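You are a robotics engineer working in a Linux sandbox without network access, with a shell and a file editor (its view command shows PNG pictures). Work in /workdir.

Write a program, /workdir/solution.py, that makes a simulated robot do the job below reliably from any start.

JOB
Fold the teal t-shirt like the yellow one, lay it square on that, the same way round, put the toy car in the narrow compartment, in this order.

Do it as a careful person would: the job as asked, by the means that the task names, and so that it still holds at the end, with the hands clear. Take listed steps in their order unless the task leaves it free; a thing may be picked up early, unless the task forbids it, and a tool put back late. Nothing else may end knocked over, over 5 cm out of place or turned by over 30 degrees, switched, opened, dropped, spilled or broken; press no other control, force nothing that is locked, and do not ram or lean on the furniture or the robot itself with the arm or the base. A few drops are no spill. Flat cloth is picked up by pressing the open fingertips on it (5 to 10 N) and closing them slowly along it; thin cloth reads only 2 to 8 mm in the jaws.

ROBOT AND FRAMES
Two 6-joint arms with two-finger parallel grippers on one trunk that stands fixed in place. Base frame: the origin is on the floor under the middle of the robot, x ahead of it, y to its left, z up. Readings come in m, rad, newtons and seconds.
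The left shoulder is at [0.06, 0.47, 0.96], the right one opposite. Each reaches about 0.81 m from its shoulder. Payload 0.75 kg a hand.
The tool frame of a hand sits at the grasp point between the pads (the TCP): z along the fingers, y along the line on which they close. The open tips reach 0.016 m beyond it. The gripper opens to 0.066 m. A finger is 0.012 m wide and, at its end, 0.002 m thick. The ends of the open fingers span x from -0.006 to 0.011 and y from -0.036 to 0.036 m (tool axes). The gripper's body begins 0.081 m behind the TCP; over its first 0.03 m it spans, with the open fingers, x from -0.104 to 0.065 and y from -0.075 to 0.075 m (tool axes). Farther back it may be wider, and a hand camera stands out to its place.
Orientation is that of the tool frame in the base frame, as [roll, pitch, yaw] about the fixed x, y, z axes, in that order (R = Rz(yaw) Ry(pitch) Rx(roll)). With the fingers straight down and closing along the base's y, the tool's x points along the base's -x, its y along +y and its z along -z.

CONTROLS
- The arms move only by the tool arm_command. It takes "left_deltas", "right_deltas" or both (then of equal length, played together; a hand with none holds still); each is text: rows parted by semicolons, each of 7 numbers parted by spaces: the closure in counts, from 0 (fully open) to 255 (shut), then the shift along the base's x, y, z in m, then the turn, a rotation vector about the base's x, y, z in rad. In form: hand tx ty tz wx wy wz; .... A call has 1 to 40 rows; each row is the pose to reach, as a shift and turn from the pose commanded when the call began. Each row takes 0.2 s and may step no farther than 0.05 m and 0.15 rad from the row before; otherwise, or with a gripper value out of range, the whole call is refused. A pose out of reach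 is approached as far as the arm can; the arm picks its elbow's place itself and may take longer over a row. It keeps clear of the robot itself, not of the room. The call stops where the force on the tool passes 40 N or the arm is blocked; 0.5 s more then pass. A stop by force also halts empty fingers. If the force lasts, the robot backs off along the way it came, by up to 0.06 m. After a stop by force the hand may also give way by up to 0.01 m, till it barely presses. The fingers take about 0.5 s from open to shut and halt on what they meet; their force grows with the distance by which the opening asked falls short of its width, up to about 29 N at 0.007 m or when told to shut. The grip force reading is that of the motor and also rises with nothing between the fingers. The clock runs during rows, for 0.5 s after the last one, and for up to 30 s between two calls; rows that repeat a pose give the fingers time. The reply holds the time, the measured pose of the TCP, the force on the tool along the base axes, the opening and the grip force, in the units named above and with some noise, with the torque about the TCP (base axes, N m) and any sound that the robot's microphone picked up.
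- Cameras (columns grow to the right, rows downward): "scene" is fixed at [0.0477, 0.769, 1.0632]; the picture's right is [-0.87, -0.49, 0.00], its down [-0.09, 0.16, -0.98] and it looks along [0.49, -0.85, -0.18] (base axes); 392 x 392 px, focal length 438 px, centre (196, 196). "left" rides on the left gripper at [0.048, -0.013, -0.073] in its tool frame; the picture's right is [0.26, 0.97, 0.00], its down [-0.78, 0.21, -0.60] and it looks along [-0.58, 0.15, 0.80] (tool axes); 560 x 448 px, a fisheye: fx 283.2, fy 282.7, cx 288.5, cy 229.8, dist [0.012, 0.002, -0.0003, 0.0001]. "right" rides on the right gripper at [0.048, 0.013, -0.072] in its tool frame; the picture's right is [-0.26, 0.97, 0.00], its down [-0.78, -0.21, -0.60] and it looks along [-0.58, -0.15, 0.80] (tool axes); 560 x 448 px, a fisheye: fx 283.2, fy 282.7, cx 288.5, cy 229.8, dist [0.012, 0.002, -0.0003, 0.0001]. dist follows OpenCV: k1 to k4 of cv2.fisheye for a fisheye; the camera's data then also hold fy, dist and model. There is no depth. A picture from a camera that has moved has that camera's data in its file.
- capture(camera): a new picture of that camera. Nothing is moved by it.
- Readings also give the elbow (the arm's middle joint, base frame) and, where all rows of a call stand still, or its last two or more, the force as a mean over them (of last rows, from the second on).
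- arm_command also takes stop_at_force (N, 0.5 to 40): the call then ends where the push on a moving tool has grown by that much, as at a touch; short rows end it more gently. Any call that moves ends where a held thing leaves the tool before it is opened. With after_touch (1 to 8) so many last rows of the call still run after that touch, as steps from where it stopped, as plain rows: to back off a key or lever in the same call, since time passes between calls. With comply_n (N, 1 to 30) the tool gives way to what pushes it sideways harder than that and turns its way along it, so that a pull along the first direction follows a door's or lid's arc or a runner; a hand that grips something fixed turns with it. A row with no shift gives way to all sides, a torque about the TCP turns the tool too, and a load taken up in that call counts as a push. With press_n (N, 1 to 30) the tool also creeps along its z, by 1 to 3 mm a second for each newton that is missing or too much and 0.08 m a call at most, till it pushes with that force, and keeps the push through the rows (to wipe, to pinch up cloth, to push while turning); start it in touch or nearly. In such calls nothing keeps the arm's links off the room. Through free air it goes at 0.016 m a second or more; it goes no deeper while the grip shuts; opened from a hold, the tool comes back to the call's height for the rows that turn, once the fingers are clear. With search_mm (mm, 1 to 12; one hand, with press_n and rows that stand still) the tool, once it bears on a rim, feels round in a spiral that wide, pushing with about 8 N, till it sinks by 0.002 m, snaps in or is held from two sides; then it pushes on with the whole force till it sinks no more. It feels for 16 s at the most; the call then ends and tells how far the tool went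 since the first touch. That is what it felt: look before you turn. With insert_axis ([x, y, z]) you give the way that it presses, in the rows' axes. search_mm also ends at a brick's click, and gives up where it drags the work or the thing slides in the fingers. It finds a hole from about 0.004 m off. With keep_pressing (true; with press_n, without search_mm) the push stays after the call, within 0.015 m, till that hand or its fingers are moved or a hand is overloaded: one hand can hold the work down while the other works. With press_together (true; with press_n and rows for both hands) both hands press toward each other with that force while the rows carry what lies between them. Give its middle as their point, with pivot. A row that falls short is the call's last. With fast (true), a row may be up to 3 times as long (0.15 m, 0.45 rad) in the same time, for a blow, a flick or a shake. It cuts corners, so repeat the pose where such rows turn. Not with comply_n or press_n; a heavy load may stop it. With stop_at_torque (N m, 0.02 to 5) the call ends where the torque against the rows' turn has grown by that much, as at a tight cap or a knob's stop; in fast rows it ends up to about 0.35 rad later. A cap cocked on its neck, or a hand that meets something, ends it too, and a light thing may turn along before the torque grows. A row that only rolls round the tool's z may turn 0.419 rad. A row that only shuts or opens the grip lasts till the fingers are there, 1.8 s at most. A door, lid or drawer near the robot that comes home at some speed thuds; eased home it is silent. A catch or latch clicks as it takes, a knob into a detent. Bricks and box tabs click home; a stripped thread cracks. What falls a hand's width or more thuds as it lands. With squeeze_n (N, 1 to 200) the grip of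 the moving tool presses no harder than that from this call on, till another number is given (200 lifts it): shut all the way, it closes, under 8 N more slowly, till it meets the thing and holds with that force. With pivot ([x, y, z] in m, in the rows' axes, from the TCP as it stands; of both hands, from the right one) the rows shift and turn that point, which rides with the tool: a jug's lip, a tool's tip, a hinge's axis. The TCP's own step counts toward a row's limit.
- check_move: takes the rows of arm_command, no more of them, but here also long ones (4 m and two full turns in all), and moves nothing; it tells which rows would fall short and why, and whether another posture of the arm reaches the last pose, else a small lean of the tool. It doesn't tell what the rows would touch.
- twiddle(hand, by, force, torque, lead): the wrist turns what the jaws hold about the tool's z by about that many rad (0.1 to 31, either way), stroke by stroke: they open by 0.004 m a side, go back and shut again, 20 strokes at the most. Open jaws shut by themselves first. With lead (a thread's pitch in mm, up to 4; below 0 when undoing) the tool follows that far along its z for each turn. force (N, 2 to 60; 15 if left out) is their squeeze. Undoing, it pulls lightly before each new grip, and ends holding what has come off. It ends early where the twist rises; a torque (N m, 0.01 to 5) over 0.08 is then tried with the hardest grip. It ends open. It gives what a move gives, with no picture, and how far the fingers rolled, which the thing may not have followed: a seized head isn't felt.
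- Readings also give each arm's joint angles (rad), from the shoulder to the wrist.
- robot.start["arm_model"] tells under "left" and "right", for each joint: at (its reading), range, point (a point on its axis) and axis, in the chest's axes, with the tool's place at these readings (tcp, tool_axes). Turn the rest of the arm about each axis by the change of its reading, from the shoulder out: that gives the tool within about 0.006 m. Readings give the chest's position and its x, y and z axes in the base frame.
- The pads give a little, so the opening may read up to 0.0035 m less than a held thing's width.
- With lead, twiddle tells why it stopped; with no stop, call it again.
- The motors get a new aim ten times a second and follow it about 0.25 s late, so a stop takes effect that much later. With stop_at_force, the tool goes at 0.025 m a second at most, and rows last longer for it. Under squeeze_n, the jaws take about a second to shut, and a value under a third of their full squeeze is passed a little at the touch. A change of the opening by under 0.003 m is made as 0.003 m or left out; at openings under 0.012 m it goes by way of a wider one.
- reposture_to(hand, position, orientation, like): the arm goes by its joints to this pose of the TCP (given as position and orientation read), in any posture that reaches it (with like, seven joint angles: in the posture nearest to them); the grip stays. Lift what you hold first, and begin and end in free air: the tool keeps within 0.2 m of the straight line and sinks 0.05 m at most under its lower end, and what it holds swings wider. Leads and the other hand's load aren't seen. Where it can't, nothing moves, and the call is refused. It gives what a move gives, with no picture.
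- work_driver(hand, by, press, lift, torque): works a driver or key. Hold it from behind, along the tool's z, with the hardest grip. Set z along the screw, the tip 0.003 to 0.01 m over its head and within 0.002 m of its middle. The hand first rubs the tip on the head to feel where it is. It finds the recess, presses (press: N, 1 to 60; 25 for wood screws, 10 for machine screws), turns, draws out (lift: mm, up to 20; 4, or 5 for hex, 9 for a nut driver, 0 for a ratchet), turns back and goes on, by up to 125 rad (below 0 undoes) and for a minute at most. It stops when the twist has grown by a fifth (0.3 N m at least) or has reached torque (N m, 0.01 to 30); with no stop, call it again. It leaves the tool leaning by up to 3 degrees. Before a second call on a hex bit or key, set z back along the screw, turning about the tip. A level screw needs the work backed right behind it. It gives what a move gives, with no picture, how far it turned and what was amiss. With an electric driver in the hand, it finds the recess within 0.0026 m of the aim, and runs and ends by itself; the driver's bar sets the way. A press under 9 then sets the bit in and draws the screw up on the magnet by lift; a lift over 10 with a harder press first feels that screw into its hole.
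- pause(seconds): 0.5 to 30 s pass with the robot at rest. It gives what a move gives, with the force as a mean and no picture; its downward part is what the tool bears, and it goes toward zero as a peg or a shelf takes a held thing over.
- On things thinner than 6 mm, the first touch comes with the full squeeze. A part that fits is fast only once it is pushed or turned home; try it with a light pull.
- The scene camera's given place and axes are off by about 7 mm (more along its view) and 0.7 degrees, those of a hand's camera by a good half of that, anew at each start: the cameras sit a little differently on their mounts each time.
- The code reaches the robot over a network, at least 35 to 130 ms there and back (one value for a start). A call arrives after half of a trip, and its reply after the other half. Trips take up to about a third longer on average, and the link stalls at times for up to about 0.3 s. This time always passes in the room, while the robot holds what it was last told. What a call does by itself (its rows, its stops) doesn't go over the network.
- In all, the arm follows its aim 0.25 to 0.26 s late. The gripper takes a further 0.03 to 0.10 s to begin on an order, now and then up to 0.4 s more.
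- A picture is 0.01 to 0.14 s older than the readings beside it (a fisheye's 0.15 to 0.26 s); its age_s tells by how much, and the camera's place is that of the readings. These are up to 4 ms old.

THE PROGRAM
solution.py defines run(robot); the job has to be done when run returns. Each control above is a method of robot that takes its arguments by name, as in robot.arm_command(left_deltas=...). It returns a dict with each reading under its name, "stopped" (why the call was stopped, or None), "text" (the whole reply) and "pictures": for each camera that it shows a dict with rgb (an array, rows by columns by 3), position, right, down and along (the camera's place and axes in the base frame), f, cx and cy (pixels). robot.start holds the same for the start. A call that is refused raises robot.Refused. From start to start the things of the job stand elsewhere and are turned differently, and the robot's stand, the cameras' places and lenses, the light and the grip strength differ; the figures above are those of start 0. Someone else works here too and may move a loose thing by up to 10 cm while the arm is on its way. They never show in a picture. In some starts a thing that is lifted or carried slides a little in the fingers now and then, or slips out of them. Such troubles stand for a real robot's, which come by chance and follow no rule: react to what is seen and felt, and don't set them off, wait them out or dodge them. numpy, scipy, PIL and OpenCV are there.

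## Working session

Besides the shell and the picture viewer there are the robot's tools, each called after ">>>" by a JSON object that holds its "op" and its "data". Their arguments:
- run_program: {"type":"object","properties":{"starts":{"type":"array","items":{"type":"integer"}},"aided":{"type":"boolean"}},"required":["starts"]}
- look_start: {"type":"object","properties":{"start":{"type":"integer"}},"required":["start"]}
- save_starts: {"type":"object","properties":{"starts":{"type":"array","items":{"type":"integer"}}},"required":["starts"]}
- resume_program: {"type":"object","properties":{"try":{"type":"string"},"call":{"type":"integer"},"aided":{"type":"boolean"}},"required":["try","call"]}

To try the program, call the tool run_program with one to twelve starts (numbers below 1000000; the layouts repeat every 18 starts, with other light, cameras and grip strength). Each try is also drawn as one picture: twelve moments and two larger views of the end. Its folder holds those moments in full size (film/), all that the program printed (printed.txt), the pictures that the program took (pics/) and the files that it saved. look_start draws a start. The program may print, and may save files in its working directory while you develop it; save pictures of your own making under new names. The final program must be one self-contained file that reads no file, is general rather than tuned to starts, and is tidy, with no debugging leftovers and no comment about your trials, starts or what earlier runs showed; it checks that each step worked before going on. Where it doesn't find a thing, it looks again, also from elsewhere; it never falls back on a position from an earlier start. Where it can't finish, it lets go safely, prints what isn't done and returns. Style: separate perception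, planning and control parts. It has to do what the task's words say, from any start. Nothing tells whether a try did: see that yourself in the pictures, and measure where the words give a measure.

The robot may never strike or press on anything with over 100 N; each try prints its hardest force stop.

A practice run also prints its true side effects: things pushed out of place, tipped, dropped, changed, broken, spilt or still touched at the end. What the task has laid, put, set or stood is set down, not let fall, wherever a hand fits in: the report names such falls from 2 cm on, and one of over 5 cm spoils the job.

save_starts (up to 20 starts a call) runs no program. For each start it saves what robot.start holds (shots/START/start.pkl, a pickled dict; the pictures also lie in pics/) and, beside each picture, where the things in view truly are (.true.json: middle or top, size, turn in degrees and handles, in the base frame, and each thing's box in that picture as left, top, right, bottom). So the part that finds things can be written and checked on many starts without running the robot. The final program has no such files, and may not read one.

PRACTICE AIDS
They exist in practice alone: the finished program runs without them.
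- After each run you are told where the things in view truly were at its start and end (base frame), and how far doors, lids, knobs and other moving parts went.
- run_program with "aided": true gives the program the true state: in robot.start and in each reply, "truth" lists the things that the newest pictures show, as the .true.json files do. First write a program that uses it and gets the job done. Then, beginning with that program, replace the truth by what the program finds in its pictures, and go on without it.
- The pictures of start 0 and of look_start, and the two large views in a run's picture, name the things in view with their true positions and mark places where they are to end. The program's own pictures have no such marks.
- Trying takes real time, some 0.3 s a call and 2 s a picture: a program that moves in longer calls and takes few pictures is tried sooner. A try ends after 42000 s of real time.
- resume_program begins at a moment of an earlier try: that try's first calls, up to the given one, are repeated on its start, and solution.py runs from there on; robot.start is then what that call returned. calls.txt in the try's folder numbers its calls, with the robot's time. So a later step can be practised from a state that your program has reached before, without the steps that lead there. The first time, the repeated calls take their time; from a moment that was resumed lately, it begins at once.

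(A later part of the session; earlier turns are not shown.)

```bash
        place = edge - side * 0.01 * perp(ahead)
        ways[h] = [sidelong(arms[h], above(place + shift * ahead, height), strip.yaw + rolled * roll,
                            strip.yaw - side * np.pi / 2) for shift, height, rolled in legs]
    return ways


def carrying(arms, packet, edges, pile):
    """Carry the packet by its sides onto the pile, drawing it back at the end to lay the hem out."""
    half, hold = dist(*edges) / 2 - 0.014, packet.local(np.mean(edges, 0))[0]
    top = pile.top - TABLE_Z
    legs = [(packet, 0.0, 0.05), (packet, 0.0, 0.165), (pile, 0.03, 0.165), (pile, 0.035, top + 0.075),
            (pile, 0.012, top + 0.04), (pile, 0.004, top + 0.026)]
    return {h: [sidelong(arms[h], above(block.at((hold + ahead, side * half)), height), block.yaw,
                         block.yaw - side * np.pi / 2) for block, ahead, height in legs] for h, side in SIDES.items()}


# =====================================================================================
# Planning: the box and the car
# =====================================================================================

def wall_grip(arm, box, height):
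    """A pose astride the box's end wall."""
    return reaching(arm, above(box.at((-box.size[0] / 2, 0)), height), box.yaw + np.pi / 2)


def box_places(box, xs, ys, yaws):
    return [box._replace(centre=np.array([x, y]), yaw=yaw) for yaw in yaws for x in xs for y in ys]


def box_for_laying(arms, bench, box, pile, packet):
    """Where the box must stand for both hands to reach the pile, with room to take up the packet."""
    edge, inward, yaw = side_scoops(packet, packet.at([(0, packet.size[1] / 2), (0, -packet.size[1] / 2)]))["right"]
    poses = [scooping(edge, inward, yaw, depth, 0.0, FULL_OPENING) for depth in (-0.016, 0.02)]
    hand = np.concatenate([pose.tip + HAND_HULL @ pose.R.T for pose in poses])
    hand = hand[hand[:, 2] < box.top + 0.01]

    def worth(place):
        sides = pile.carried(box, place).at([(0.015, 0.075), (0.015, -0.075)])
        return min(min(0.73 - arms[h].radius(side) for h, side in zip(HANDS, sides)),
                   place.distance(hand).min() - 0.008, packet.distance(place.corners()).min() - 0.02,
                   place.at((-box.size[0] / 2, 0))[0] - NEAREST_X + 0.015, place.centre[0] - bench.near - 0.06,
                   0.025) - 0.01 * abs(place.yaw) - 0.01 * dist(place.centre, box.centre)

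    return max(box_places(box, np.arange(0.38, 0.62, 0.01), np.arange(-0.25, -0.05, 0.01), rad([0, 10, 20, 30])),
               key=worth)


def box_off_the_bench(bench, box):
    """Where the box leaves the bench free: where it stands, if it does so there."""
    outline = stitched(np.r_[box.corners(), box.corners()[:1]])
    if outline[outline[:, 0] < bench.near + 0.36, 1].max(initial=-1.0) < bench.right - 0.045:
        return box
    return box._replace(centre=np.array([max(box.centre[0], bench.near + 0.3), bench.right - 0.06 - box.size[1] / 2]),
                        yaw=0.0)


def room_from_box(places, bench, box):
    """How far places lie from the bench and from the ways on which the box will be moved."""
    stops = [box, box_off_the_bench(bench, box),
             box._replace(centre=np.array([max(bench.near + 0.1, 0.42), -0.22]), yaw=rad(10))]
    passing = [a._replace(centre=a.centre + share * (b.centre - a.centre), yaw=a.yaw + share * (b.yaw - a.yaw))
               for a, b in itertools.combinations(stops, 2) for share in np.linspace(0, 1, 6)]
    return np.min([block.distance(places) for block in passing] + [bench.right - 0.1 - places[:, 1]], 0)


def parking_place(arm, bench, box, places, room):
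    """The roomiest place for the car to wait at, its length along the table's edge or across it."""
    radius = np.linalg.norm(places - arm.shoulder[:2], axis=1)
    usable = (0.21 < radius) & (radius < 0.5) & (places[:, 0] > bench.near + 0.04) & (places[:, 1] > -0.55)
    places, room = places[usable], room[usable]
    return places[np.argmax(np.minimum(room, room_from_box(places, bench, box)))]


def car_grip(arm, place, yaw, height):
    return reaching(arm, above(place, height), nearer_way_round(yaw, arm.bearing(place) + rad(20)))
EOF
cat > src/d_control.py <<'EOF'
# =====================================================================================
# Control: moving
# =====================================================================================

ROW_SHIFT, ROW_TURN, ROWS_PER_CALL = 0.048, 0.145, 40
SHUT, EMPTY_WIDTH = 0.0, 0.0007


def rows_needed(a, b, shift=ROW_SHIFT, turn=ROW_TURN):
    travel = max(dist(a.tip, b.tip), dist(tcp(a), tcp(b)))
    return int(max(np.ceil(travel / shift), np.ceil(np.linalg.norm(rotvec(b.R @ a.R.T)) / turn), 1))


def tcp(pose):
    return pose.tip - TIP * pose.R[:, 2]


def row_text(origin, rows):
    lines = []
    for pose, opening in rows:
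        closure = int(round(255 * np.clip(1 - opening / FULL_OPENING, 0, 1)))
        change = np.r_[tcp(pose) - tcp(origin), rotvec(pose.R @ origin.R.T)]
        lines.append(f"{closure} " + " ".join(f"{x:.5f}" for x in change))
    return "; ".join(lines)


def early_end(reply):
    """Why a call ended before its last row was done, or None."""
    return reply["stopped"] or next((line for line in reply["text"].splitlines() if "out of reach" in line), None)


def listed(ways):
    return {h: [way] if isinstance(way, Pose) else list(way) for h, way in ways.items()}


class Body:
    """Moves the hands in true coordinates, and keeps the newest readings."""

    def __init__(self, robot):
        self.robot = robot
        chest = np.array(robot.start["chest position"])
        self.arms = {h: Arm(robot.start["arm_model"][h], chest) for h in HANDS}
        self.take(robot.start)
        self.opening = {h: FULL_OPENING for h in HANDS}
        self.holding = {h: False for h in HANDS}
        self.sent, self.aim, self.lag = {}, {}, {}
        for hand in HANDS:
            self.restart(hand)

    def take(self, reply):
        self.read, self.width = {}, {}
        for hand in HANDS:
            R = Rotation.from_euler("xyz", reply[hand + "_orientation"]).as_matrix()
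            self.read[hand] = Pose(np.array(reply[hand + "_position"]) + TIP * R[:, 2], R)
            self.width[hand] = reply[hand + "_width"]

    def restart(self, hand):
        """Go on from the measured pose, which the robot takes as its command after a stop."""
        self.sent[hand], self.aim[hand] = self.read[hand], self.pose(hand)
        self.lag[hand] = np.zeros(6)

    def rest(self):
        """Send both hands to their resting poses, which makes the commanded poses known exactly."""
        for hand, pose in REST.items():
            self.take(self.robot.reposture_to(
                hand=hand, position=tcp(pose).tolist(), like=np.insert(self.arms[hand].inverse(pose), 2, 0).tolist(),
                orientation=Rotation.from_matrix(pose.R).as_euler("xyz").tolist()))
            self.restart(hand)
            self.sent[hand] = pose

    def pose(self, hand):
        return self.arms[hand].true_pose(self.read[hand])

    def held(self):
        """Where the fingertips truly are, with the axes that they were sent to."""
        return {h: Pose(self.pose(h).tip, self.aim[h].R) for h in HANDS}

    def look(self, *hands, wait=0.5):
        """Pictures from these hands' cameras, once all has come to rest."""
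        self.take(self.robot.pause(seconds=wait))
        self.check_holds()
        return [View(self.robot.capture(camera=h)["pictures"][h], self.arms[h], self.read[h]) for h in hands]

    def commands(self, hand, path):
        """The poses to command for a true path: joint errors and friction are allowed for."""
        arm, lag, poses = self.arms[hand], self.lag[hand], []
        before = arm.inverse(self.aim[hand])
        for pose in path:
            q = arm.inverse(pose)
            if q is None:
                raise Failure(f"the {hand} arm does not reach {np.round(pose.tip, 2)}")
            step = q - (q if before is None else before)
            lifting = np.array([0.004, 0.0042 * abs(arm.gravity_torque(q)[1]), 0.014, 0.004, 0.005, 0.005])
            lowering = np.array([0.004, 0.0, 0.002, 0.004, 0.003, 0.005])
            lag = np.clip(lag + 4 * step, -lifting, lowering)
            poses.append((arm.forward(q - arm.joint_error(q) + lag), lag))
            before = q
        return poses

    def play(self, paths, openings=None):
        """Run equally long true paths, one for each hand named, with an opening for each pose."""
        count = len(next(iter(paths.values())))
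        done, stops = 0, 0
        while done < count:
            commands = {h: self.commands(h, paths[h][done:]) for h in paths}
            rows, index, last = {h: [] for h in paths}, [], dict(self.sent)
            for i in range(count - done):
                parts = max(rows_needed(last[h], commands[h][i][0]) for h in paths)
                if index and len(index) + parts > ROWS_PER_CALL:
                    break
                for h in paths:
                    opening = self.opening[h] if openings is None else openings[done + i]
                    rows[h] += [(between(last[h], commands[h][i][0], (k + 1) / parts), opening) for k in range(parts)]
                    last[h] = commands[h][i][0]
                index += [i] * parts
            reply = self.robot.arm_command(**{h + "_deltas": row_text(self.sent[h], rows[h]) for h in paths})
            self.take(reply)
            trouble = early_end(reply)
            row = re.search(r"row (\d+)", trouble or "")
            row = min(int(row[1]), len(index)) - 1 if row else -1
            for h in paths:
                self.sent[h], self.lag[h] = commands[h][index[row]]
                self.aim[h], self.opening[h] = paths[h][done + index[row]], rows[h][row][1]
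                if trouble:
                    self.restart(h)
            self.check_holds()
            done, stops = done + index[row] + 1, stops + bool(trouble)
            if stops > 2:
                raise Failure("an arm is held up: " + trouble)

    def check_holds(self):
        lost = [h for h in HANDS if self.holding[h] and self.width[h] < EMPTY_WIDTH]
        for hand in lost:
            self.holding[hand] = False
        if lost:
            raise Failure(f"the {' and the '.join(lost)} hand lost its hold")

    def lines(self, starts, ways, step, turn):
        """Paths along straight lines through the poses, the hands going leg by leg together."""
        paths, at = {h: [] for h in ways}, dict(starts)
        for leg in zip(*ways.values()):
            ends = dict(zip(ways, leg))
            for h, end in ends.items():
                if self.arms[h].margin(end) < -0.05:
                    raise Failure(f"the {h} arm does not reach {np.round(end.tip, 2)}")
            count = max(rows_needed(at[h], ends[h], step, turn) for h in ways)
            for h in ways:
                paths[h] += [between(at[h], ends[h], (i + 1) / count) for i in range(count)]
            at.update(ends)
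        return paths

    def move(self, step=0.028, turn=0.1, opening=None, **ways):
        """Move the hands named along straight lines through their poses."""
        paths = self.lines(self.aim, listed(ways), step, turn)
        self.play(paths, None if opening is None else [opening] * len(next(iter(paths.values()))))

    def travel(self, opening=None, step=0.025, **ways):
        """Move the hands named to their first poses by turning each joint evenly, then on along lines."""
        ways, spans, count = listed(ways), {}, 1
        for h, (end, *_) in ways.items():
            spans[h] = start, goal = self.arms[h].inverse(self.aim[h]), self.arms[h].inverse(end)
            if start is None or self.arms[h].margin(end) < 0:
                raise Failure(f"the {h} arm does not reach {np.round(end.tip, 2)}")
            coarse = [self.arms[h].forward(q) for q in np.linspace(start, goal, 7)]
            count = max(count, *(rows_needed(a, b, 0.04 / 6, 0.125 / 6) for a, b in zip(coarse, coarse[1:])))
        onward = self.lines({h: way[0] for h, way in ways.items()}, {h: way[1:] for h, way in ways.items()}, step, 0.1)
        paths = {h: [self.arms[h].forward(q) for q in np.linspace(*spans[h], count + 1)[1:]] + onward[h] for h in ways}
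        self.play(paths, None if opening is None else [opening] * len(next(iter(paths.values()))))

    def set_opening(self, hands, opening, rows=1):
        """Open or shut the fingers where they are."""
        ramp = np.linspace(max(self.opening[h] for h in hands), opening, rows + 1)[1:]
        self.holding.update({h: False for h in hands})
        self.play({h: [raised(self.aim[h], 0.0002 * (i % 2 - 1)) for i in range(rows + 1)] for h in hands},
                  [*ramp, opening])
        self.holding.update({h: opening == SHUT and self.width[h] > EMPTY_WIDTH for h in hands})


# =====================================================================================
# Control: taking hold and letting go
# =====================================================================================

class Hands(Body):
    """The ways in which the hands take hold of things."""

    def pressing(self, hand, pose, force):
        """The pose to aim at for the soft arm to press at `pose` with about this force."""
        return raised(pose, -force * self.arms[hand].radius(pose.tip) ** 2 / 310)

    def pinch(self, plan, opening=0.024):
        """Pinch up flat cloth; plan(extra) gives the hands' poses, so much farther from its edge."""
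        for extra in (0.0, 0.004, 0.009):
            poses = {h: pose for h, pose in plan(extra).items() if not self.holding[h]}
            first = 0.075 if extra else 0.12
            self.travel(opening, **{h: [raised(pose, up) for up in (first, 0.025)] for h, pose in poses.items()})
            aims = {}
            for h, pose in poses.items():
                arm = self.arms[h]
                creep = along(arm.bearing(pose.tip)) * 0.02 * max(arm.radius(pose.tip) - 0.4, 0)
                error = self.pose(h).tip - self.aim[h].tip + np.append(creep, -0.002)
                aims[h] = self.pressing(h, Pose(pose.tip - error, pose.R), 7)
            self.move(0.009, **aims)
            self.set_opening(poses, SHUT, 5)
            missed = [h for h in poses if not self.holding[h]]
            if not missed:
                return
            self.release(missed, opening, 0.05)
        raise Failure("the cloth was not caught")

    def scoop(self, edges, opening):
        """Slide the lower fingers under these edges and shut on all their layers."""
        table = {h: 0.0 for h in edges}

        def poses(*places):
            return {h: [scooping(*edges[h], depth, table[h] + height, width) for depth, height, width in places]
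                    for h in edges}

        self.travel(opening, **poses((-0.02, 0.14, opening), (-0.018, 0.03, opening)))
        self.move(0.012, **poses((-0.014, -0.005, opening)))
        table = {h: self.pose(h).tip[2] - level[0].tip[2] for h, level in poses((0.0, 0.0, opening)).items()}
        if max(table.values()) > 0.015:
            raise Failure("a hand has come down on something")
        self.move(0.01, **poses((-0.014, 0.001, opening), (0.022, 0.003, opening)))
        widths = [*np.linspace(opening, SHUT, 6)[1:], SHUT, SHUT]
        self.play(poses(*((0.022, 0.003 + 0.0007 * i, w) for i, w in enumerate(widths[1:] + [SHUT]))), widths)
        self.holding.update({h: self.width[h] > EMPTY_WIDTH for h in edges})
        if not all(self.holding[h] for h in edges):
            raise Failure("the cloth's edge was not caught")

    def drag(self, hand, poses):
        """Draw cloth along under the open fingertips."""
        self.travel(FULL_OPENING, **{hand: [raised(poses[0], 0.12), raised(poses[0], 0.04)]})
        self.move(0.015, **{hand: self.pressing(hand, poses[0], 4)})
        self.move(0.02, 0.07, **{hand: [self.pressing(hand, pose, 4) for pose in poses[1:]]})
        self.move(**{hand: raised(poses[-1], 0.1)})

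    def release(self, hands, opening=0.025, up=0.1):
        self.set_opening(hands, opening)
        self.move(**{h: reaching(self.arms[h], self.aim[h].tip + UP * up, yaw_of(self.aim[h]))
                     if self.arms[h].margin(raised(self.aim[h], up)) < 0.05 else raised(self.aim[h], up) for h in hands})

    def withdraw(self, opening):
        """Open both hands and draw the fingers out from under the cloth."""
        self.set_opening(HANDS, opening, 3)
        self.move(0.018, **{h: [backed(self.aim[h], 0.04), raised(backed(self.aim[h], 0.05), 0.1)] for h in HANDS})
EOF
sed -i 's/^import itertools$/import itertools\nimport re/' src/a_geometry.py
```

```text
(no output)
```

```bash
cd /workdir; ls; ls src dev; wc -l src/*
```

```text
cal
dev
pics
runs
shots
solution.py
src
start0
dev:
__pycache__
ba.py
base.py
crop.py
dry.py
fric.py
g.sh
h.py
last.sh
layouts.py
lines.py
m0.png
m12.png
m6.png
montage.py
ms.png
mv.py
pick.py
raw.py
show.py
src_old
steps.py
steps2.py
steps3.py
steps4.py
t.png
t1.png
t_cal.py
t_col.py
t_kin.py
t_r.py
t_th.py
t_w.py
t_w2.py
t_x.py
t_y.py
top.py
tv.py
u.png
v.sh
viz.py

src:
a_geometry.py
b1_calibration.py
b2_things.py
b3_shirt.py
c_planning.py
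d_control.py
  207 src/a_geometry.py
  192 src/b1_calibration.py
  204 src/b2_things.py
  148 src/b3_shirt.py
  306 src/c_planning.py
  245 src/d_control.py
 1302 total
```

```bash
cd /workdir; cat src/a_geometry.py src/b1_calibration.py
```

```text
"""Fold the teal t-shirt, lay it on the yellow one and put the toy car in the narrow compartment."""
import itertools
import re
from collections import namedtuple

import cv2
import numpy as np
from scipy import ndimage
from scipy.optimize import least_squares, minimize
from scipy.spatial import cKDTree
from scipy.spatial.transform import Rotation

# =====================================================================================
# Geometry
# =====================================================================================

HANDS = ("left", "right")
TABLE_Z = 0.74
TIP = 0.016                     # the fingertips lie this far beyond the TCP
FULL_OPENING = 0.066
UP = np.array([0.0, 0.0, 1.0])
FINGERS_DOWN = np.diag([-1.0, 1.0, -1.0])
rad = np.radians

Pose = namedtuple("Pose", "tip R")      # the point between the fingertips and the tool's axes


class Failure(Exception):
    """A step that could not be done."""


def unit(v):
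    v = np.asarray(v, float)
    return v / max(np.linalg.norm(v), 1e-12)


def rot(w):
    return cv2.Rodrigues(np.asarray(w, float).reshape(3, 1))[0]


def rotvec(R):
    return Rotation.from_matrix(R).as_rotvec()


def nearest_rotation(M):
    u, _, v = np.linalg.svd(M)
    return u @ v


def wrap(angle):
    return (angle + np.pi) % (2 * np.pi) - np.pi


def heading(v):
    return float(np.arctan2(v[1], v[0]))


def along(angle):
    return np.array([np.cos(angle), np.sin(angle)])


def perp(v):
    return np.array([-v[1], v[0]])


def dist(a, b):
    return float(np.linalg.norm(np.asarray(a, float) - b))


def above(xy, height):
    return np.array([xy[0], xy[1], TABLE_Z + height])


def tool_axes(yaw, lean=0.0, toward=None):
    """Fingers down with the camera facing `yaw`, the tips then swung by `lean` to `toward`."""
    toward = yaw if toward is None else toward
    return rot(lean * np.array([np.sin(toward), -np.cos(toward), 0.0])) @ rot(UP * yaw) @ FINGERS_DOWN


def between(a, b, t):
    return Pose(a.tip + t * (b.tip - a.tip), rot(t * rotvec(b.R @ a.R.T)) @ a.R)


class Arm:
    """Kinematics of one arm, and the errors between its readings and its true pose."""

    LINK_MASSES = (0.8, 0.8, 0.9)

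    def __init__(self, model, chest):
        real = [0, 1, 3, 4, 5, 6]
        self.q0 = np.array(model["at"])[real]
        self.limits = np.array(model["range"])[real]
        self.points = np.array(model["point"])[real] + chest
        self.axes = np.array([unit(a) for a in np.array(model["axis"])[real]])
        self.p0 = np.array(model["tcp"]) + chest
        self.R0 = nearest_rotation(np.array(model["tool_axes"]).T)
        self.shoulder = self.points[1]
        upper = self.points[2] - self.points[1]
        self.lengths = (np.linalg.norm(upper), dist(self.points[4], self.points[2]),
                        dist(self.p0, self.points[4]))
        self.sign = np.sign(self.axes[0, 2])
        self.bend = np.arctan2(upper[:2] @ along(self.sign * self.q0[0]), upper[2]) - self.q0[1]
        self.limits[2, 0] = self.bend + 0.1
        self.errors = np.zeros(18)      # joint offsets, joint sags, camera turn, camera shift

    def frames(self, q):
        """Points on the joints' axes, these axes, and the TCP's place and axes."""
        R, t, points, axes = np.eye(3), np.zeros(3), [], []
        for point, axis, angle in zip(self.points, self.axes, q - self.q0):
            points.append(R @ point + t)
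            axes.append(R @ axis)
            turn = rot(axis * angle)
            t, R = R @ (point - turn @ point) + t, R @ turn
        return np.array(points), np.array(axes), R @ self.p0 + t, R @ self.R0

    def forward(self, q):
        p, R = self.frames(q)[2:]
        return Pose(p + TIP * R[:, 2], R)

    def inverse(self, pose):
        l1, l2, l3 = self.lengths
        z = pose.R[:, 2]
        wrist = pose.tip - (l3 + TIP) * z - self.shoulder
        swing, reach = heading(wrist), np.linalg.norm(wrist)
        if not 0.05 < reach < l1 + l2:
            return None
        upper = (np.arctan2(np.hypot(*wrist[:2]), wrist[2])
                 - np.arccos((l1 ** 2 + reach ** 2 - l2 ** 2) / (2 * l1 * reach)))
        lower = upper + np.pi - np.arccos((l1 ** 2 + l2 ** 2 - reach ** 2) / (2 * l1 * l2))
        side = np.append(perp(along(swing)), 0.0)
        forearm = np.append(along(swing) * np.sin(lower), np.cos(lower))
        hinge = unit(np.cross(forearm, z))
        return np.array([
            self.sign * swing, upper - self.bend, lower - upper + self.bend,
            self.sign * np.arctan2(np.cross(side, hinge) @ forearm, side @ hinge),
            np.arccos(np.clip(forearm @ z, -1, 1)),
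            self.sign * np.arctan2(np.cross(hinge, pose.R[:, 1]) @ z, hinge @ pose.R[:, 1])])

    def margin(self, pose):
        """The angle by which the nearest joint stays off its limit; below zero if out of reach."""
        q = self.inverse(pose)
        if q is None:
            return -1.0
        return float(min((q - self.limits[:, 0]).min(), (self.limits[:, 1] - q).min(), q[4] - 0.1))

    def gravity_torque(self, q):
        points, axes, _, R = self.frames(q)
        centres = [(points[1] + points[2]) / 2, (points[2] + points[4]) / 2, points[4] + 0.09 * R[:, 2]]
        torque = np.zeros(6)
        for centre, mass, last in zip(centres, self.LINK_MASSES, (1, 2, 5)):
            moments = np.cross(centre - points[:last + 1], -9.81 * mass * UP)
            torque[:last + 1] += (moments * axes[:last + 1]).sum(1)
        return torque

    def joint_error(self, q):
        return self.errors[:6] + self.errors[6:12] * self.gravity_torque(q)

    def true_pose(self, read):
        q = self.inverse(read)
        return read if q is None else self.forward(q + self.joint_error(q))

    def bearing(self, point):
        return heading(np.asarray(point)[:2] - self.shoulder[:2])

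    def radius(self, point):
        return dist(np.asarray(point)[:2], self.shoulder[:2])


class Camera:
    """A picture with the place and the lens of its camera."""

    def __init__(self, picture):
        self.rgb = picture["rgb"]
        self.p = np.array(picture["position"], float)
        self.R = nearest_rotation(np.array([picture["right"], picture["down"], picture["along"]]).T)
        self.focal = np.array([picture["f"], picture.get("fy", picture["f"])])
        self.centre = np.array([picture["cx"], picture["cy"]])
        self.k = np.array(picture["dist"]) if "dist" in picture else None

    def stretch(self, angle):
        a2 = angle * angle
        return 1 + a2 * (self.k[0] + a2 * (self.k[1] + a2 * (self.k[2] + a2 * self.k[3])))

    def project(self, points):
        local = (np.asarray(points, float) - self.p) @ self.R
        if self.k is None:
            return local[..., :2] / np.maximum(local[..., 2:], 1e-6) * self.focal + self.centre
        off_axis = np.hypot(local[..., 0], local[..., 1])
        angle = np.arctan2(off_axis, local[..., 2])
        scale = angle * self.stretch(angle) / np.maximum(off_axis, 1e-9)
        return local[..., :2] * scale[..., None] * self.focal + self.centre

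    def own_rays(self, pixels):
        m = (np.asarray(pixels, float) - self.centre) / self.focal
        bent = np.maximum(np.linalg.norm(m, axis=-1), 1e-9)
        angle = np.arctan(bent)
        if self.k is not None:
            for _ in range(6):
                angle = bent / self.stretch(angle)
        return np.concatenate([m * (np.sin(angle) / bent)[..., None], np.cos(angle)[..., None]], -1)

    def rays(self, pixels):
        return self.own_rays(pixels) @ self.R.T

    def on_plane(self, pixels, z):
        d = self.rays(pixels)
        return self.p + d * ((z - self.p[2]) / d[..., 2])[..., None]
# =====================================================================================
# Perception: pictures and calibration
# =====================================================================================

Table = namedtuple("Table", "near far left")


class View(Camera):
    """A picture of a hand's camera, placed where the arm's errors say that it truly was."""

    def __init__(self, picture, arm, read):
        super().__init__(picture)
        self.arm, self.read_p, self.read_R = arm, self.p, self.R
        q = arm.inverse(read)
        self.joints, self.load = arm.frames(q)[:2], arm.gravity_torque(q)
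        self.place()
        smooth = cv2.GaussianBlur(self.rgb.astype(np.float32), (0, 0), 0.8) + 4
        bright = smooth.mean(2) > 0.6 * np.percentile(smooth.mean(2), 85)
        tint = np.log(smooth / smooth.mean(2, keepdims=True))
        plain = bright & (np.linalg.norm(tint - np.median(tint[bright], 0), axis=2) < 0.12)
        self.colour = smooth / np.median(smooth[plain if plain.any() else bright], 0)
        dark = (self.colour.max(2) < 0.3).astype(np.uint8)
        self.hidden = cv2.dilate(cv2.morphologyEx(dark, cv2.MORPH_OPEN, disc(2)), disc(4)) > 0

    def place(self):
        errors, R, t = self.arm.errors, np.eye(3), np.zeros(3)
        for point, axis, angle in zip(*self.joints, errors[:6] + errors[6:12] * self.load):
            turn = rot(axis * angle)
            t, R = R @ (point - turn @ point) + t, R @ turn
        self.p = R @ (self.read_p + self.read_R @ errors[15:]) + t
        self.R = R @ self.read_R @ rot(errors[12:15])


def disc(radius):
    return cv2.getStructuringElement(cv2.MORPH_ELLIPSE, (2 * radius + 1,) * 2)


def spread(items, count):
    """At most `count` of the items, taken evenly."""
    return items[np.linspace(0, len(items) - 1, min(len(items), count)).astype(int)]


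def sample(image, pixels):
    """The image's values at these (column, row) places; zero outside of it."""
    pixels = np.asarray(pixels, np.float32) - 0.5
    flat = pixels.ndim == 2
    values = cv2.remap(image.astype(np.float32), pixels[None] if flat else pixels, None, cv2.INTER_LINEAR)
    return values[0] if flat else values


def edge_points(view):
    """The picture's edges to a fraction of a pixel, strongest first, and the way across each."""
    shade = np.log(cv2.GaussianBlur(view.colour, (0, 0), 0.9) + 0.05)
    dx, dy = (cv2.Sobel(shade, cv2.CV_32F, *order) / 8 for order in ((1, 0), (0, 1)))
    channel = np.argmax(dx * dx + dy * dy, 2)[..., None]
    dx, dy = (np.take_along_axis(g, channel, 2)[..., 0] for g in (dx, dy))
    strength = np.hypot(dx, dy)
    edges = cv2.Canny((dx * 1e4).astype(np.int16), (dy * 1e4).astype(np.int16), 70, 130, L2gradient=True)
    edges[view.hidden] = edges[:4] = edges[-4:] = edges[:, :4] = edges[:, -4:] = 0
    rows, columns = np.nonzero(edges)
    peak = strength[rows, columns]
    across = np.c_[dx[rows, columns], dy[rows, columns]] / peak[:, None]
    pixels = np.c_[columns, rows] + 0.5
    before, after = sample(strength, pixels - across), sample(strength, pixels + across)
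    pixels += across * np.clip((before - after) / (2 * (before - 2 * peak + after) - 1e-9), -0.7, 0.7)[:, None]
    order = np.argsort(-peak)
    return pixels[order], across[order]


def straight_edges(view):
    """Eight rays along each long straight edge of the room, in the camera's axes."""
    pixels, across = edge_points(view)
    tint = sample(view.colour, pixels)
    plain = np.abs(np.log(tint[:, 0] / tint[:, 1])) < 0.13
    pixels, across = pixels[plain], across[plain]
    rays = view.own_rays(pixels)
    normals = np.cross(rays, view.own_rays(pixels + across[:, ::-1] * [-1, 1]))
    normals /= np.linalg.norm(normals, axis=1, keepdims=True)
    free, lines = np.ones(len(rays), bool), []
    for seed in range(len(rays)):
        if not free[seed]:
            continue
        members = np.nonzero(free & (normals @ normals[seed] > 0.985) & (rays @ rays[seed] > np.cos(0.08))
                             & (np.abs(rays @ normals[seed]) < 0.007))[0]
        for _ in range(6):
            if len(members) < 12:
                break
            plane = np.linalg.svd(rays[members], full_matrices=False)[2][2]
            plane *= np.sign(plane @ normals[seed])
            members = np.nonzero(free & (normals @ plane > 0.97) & (np.abs(rays @ plane) < 0.003))[0]
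            run = rays[members] @ np.cross(plane, rays[seed])
            members, run = members[np.argsort(run)], np.sort(run)
            piece = np.cumsum(np.diff(run, prepend=run[:1]) > 0.04)
            members = members[piece == piece[np.argmin(np.abs(run))]] if len(members) else members
        free[members] = free[seed] = False
        if len(members) >= 45:
            lines.append(np.array([unit(rays[part].mean(0)) for part in np.array_split(members, 8)]))
    return lines


def shared_features(views):
    """For each pair of views, the rays to the features that both show."""
    sift, found = cv2.SIFT_create(contrastThreshold=0.006, edgeThreshold=7), []
    for view in views:
        clear = cv2.erode((~view.hidden).astype(np.uint8), disc(3))
        points, codes = sift.detectAndCompute(cv2.cvtColor(view.rgb, cv2.COLOR_RGB2GRAY), clear)
        if len(points) > 5:
            rays = view.own_rays(np.array([p.pt for p in points]) + 0.25)
            found.append((view, rays, np.sqrt(codes / codes.sum(1, keepdims=True))))
    pairs = []
    for (a, rays_a, codes_a), (b, rays_b, codes_b) in itertools.combinations(found, 2):
        likeness = codes_a @ codes_b.T
        best, unlike = likeness.argmax(1), np.sqrt(np.maximum(1 - np.sort(likeness, 1)[:, -2:], 0))
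        good = (unlike[:, 1] < 0.78 * unlike[:, 0]) & (likeness.argmax(0)[best] == np.arange(len(best)))
        good &= np.abs(ray_gaps(a, rays_a, b, rays_b[best])) < 0.1
        if good.sum() >= 6 and dist(a.p, b.p) > 0.04:
            kept = spread(np.nonzero(good)[0], 12)
            pairs.append((a, rays_a[kept], b, rays_b[best[kept]]))
    return pairs


def ray_gaps(a, rays_a, b, rays_b):
    """The angles by which rays of two views miss each other."""
    base, rays_a, rays_b = unit(b.p - a.p), rays_a @ a.R.T, rays_b @ b.R.T
    side_a, side_b = np.cross(base, rays_a), np.cross(base, rays_b)
    return (side_a * rays_b).sum(1) / np.sqrt((side_a ** 2 + side_b ** 2).sum(1) + 1e-9)


def line_misfit(view, rays, axis, point=None):
    """The angles between an edge's rays and a line along that axis (through that point)."""
    rays = rays @ view.R.T
    return rays @ unit(np.cross(rays.mean(0) if point is None else point - view.p, np.eye(3)[axis]))


def table_edge(lines, axis, low, high, tolerance):
    """The place across `axis` where most edges agree at the table's height, and these edges."""
    seen = []
    for view, rays in lines:
        ways = rays @ view.R.T
        if ways[:, 2].max() < -0.2:
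            places = view.p + ways * ((TABLE_Z - view.p[2]) / ways[:, 2])[:, None]
            place, length = places[:, 1 - axis].mean(), np.ptp(places[:, axis])
            if low < place < high and length > 0.08 and np.ptp(places[:, 1 - axis]) < 6 * tolerance * length:
                seen.append((place, dist(ways[0], ways[-1]), view, rays))
    if not seen:
        return 0.0, []
    places, weights = np.array([s[:2] for s in seen]).T
    middle = places[np.argmax(np.exp(-((places[:, None] - places) / tolerance) ** 2) @ weights)]
    return middle, [s[2:] for s in seen if abs(s[0] - middle) < 1.5 * tolerance]


ERROR_SPREAD = np.r_[0.02, 0.02, 0.02, 0.05, 0.05, 0.08, 1e-4, 0.003, 0.003, 0.02, 0.02, 1e-4,
                     [0.007] * 3, [0.004] * 3]
EDGE_RANGES = ((1, 0.1, 0.5), (1, 0.82, 1.2), (0, 0.25, 0.75))     # the table's near, far and left edges


def softened(errors):
    """Residuals whose squares grow only slowly beyond one, so that outliers count for little."""
    return np.sign(errors) * np.sqrt(np.log1p(errors ** 2))


def calibrate(views, arms):
    """Find the arms' errors from the room's square edges and from features; gives the table."""
    lines = [(view, rays) for view in views for rays in straight_edges(view)]
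    pairs = shared_features(views)
    usual = [Pose(above((0.44, arm.shoulder[1] / 2), 0.1), FINGERS_DOWN) for arm in arms]

    def apply(x):
        for arm, errors in zip(arms, x[:36].reshape(2, 18)):
            arm.errors = errors * ERROR_SPREAD
        for view in views:
            view.place()

    def residuals(x, scale, square, edges):
        apply(x)
        angles = [ray_gaps(*pair) for pair in pairs] + [line_misfit(*line) for line in square]
        for (axis, _, _), (_, members), place in zip(EDGE_RANGES, edges, x[36:] / 100):
            angles += 3 * [line_misfit(*line, axis, above((place, place), 0)) for line in members]
        tips = [(arm.true_pose(pose).tip - pose.tip) / 0.0015 for arm, pose in zip(arms, usual)]
        return np.concatenate([0.3 * softened(np.concatenate(angles + [[]]) / scale), *tips, x[:36]])

    x = np.zeros(39)
    for scale, tolerance in ((0.02, 0.0), (0.006, 0.02), (0.003, 0.012), (0.0015, 0.006)):
        edges = [table_edge(lines, *limits, tolerance) for limits in EDGE_RANGES]
        x[36:] = [100 * place for place, _ in edges]
        square = [(view, rays, axis) for view, rays in lines for axis in range(3)
                  if np.abs(line_misfit(view, rays, axis)).max() < 4 * scale * dist(rays[0], rays[-1])]
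        x = least_squares(residuals, x, args=(scale, square, edges), max_nfev=6).x
        apply(x)
    if not all(members for _, members in edges):
        raise Failure("the table's edges are not seen")
    return Table(*x[36:] / 100)
```

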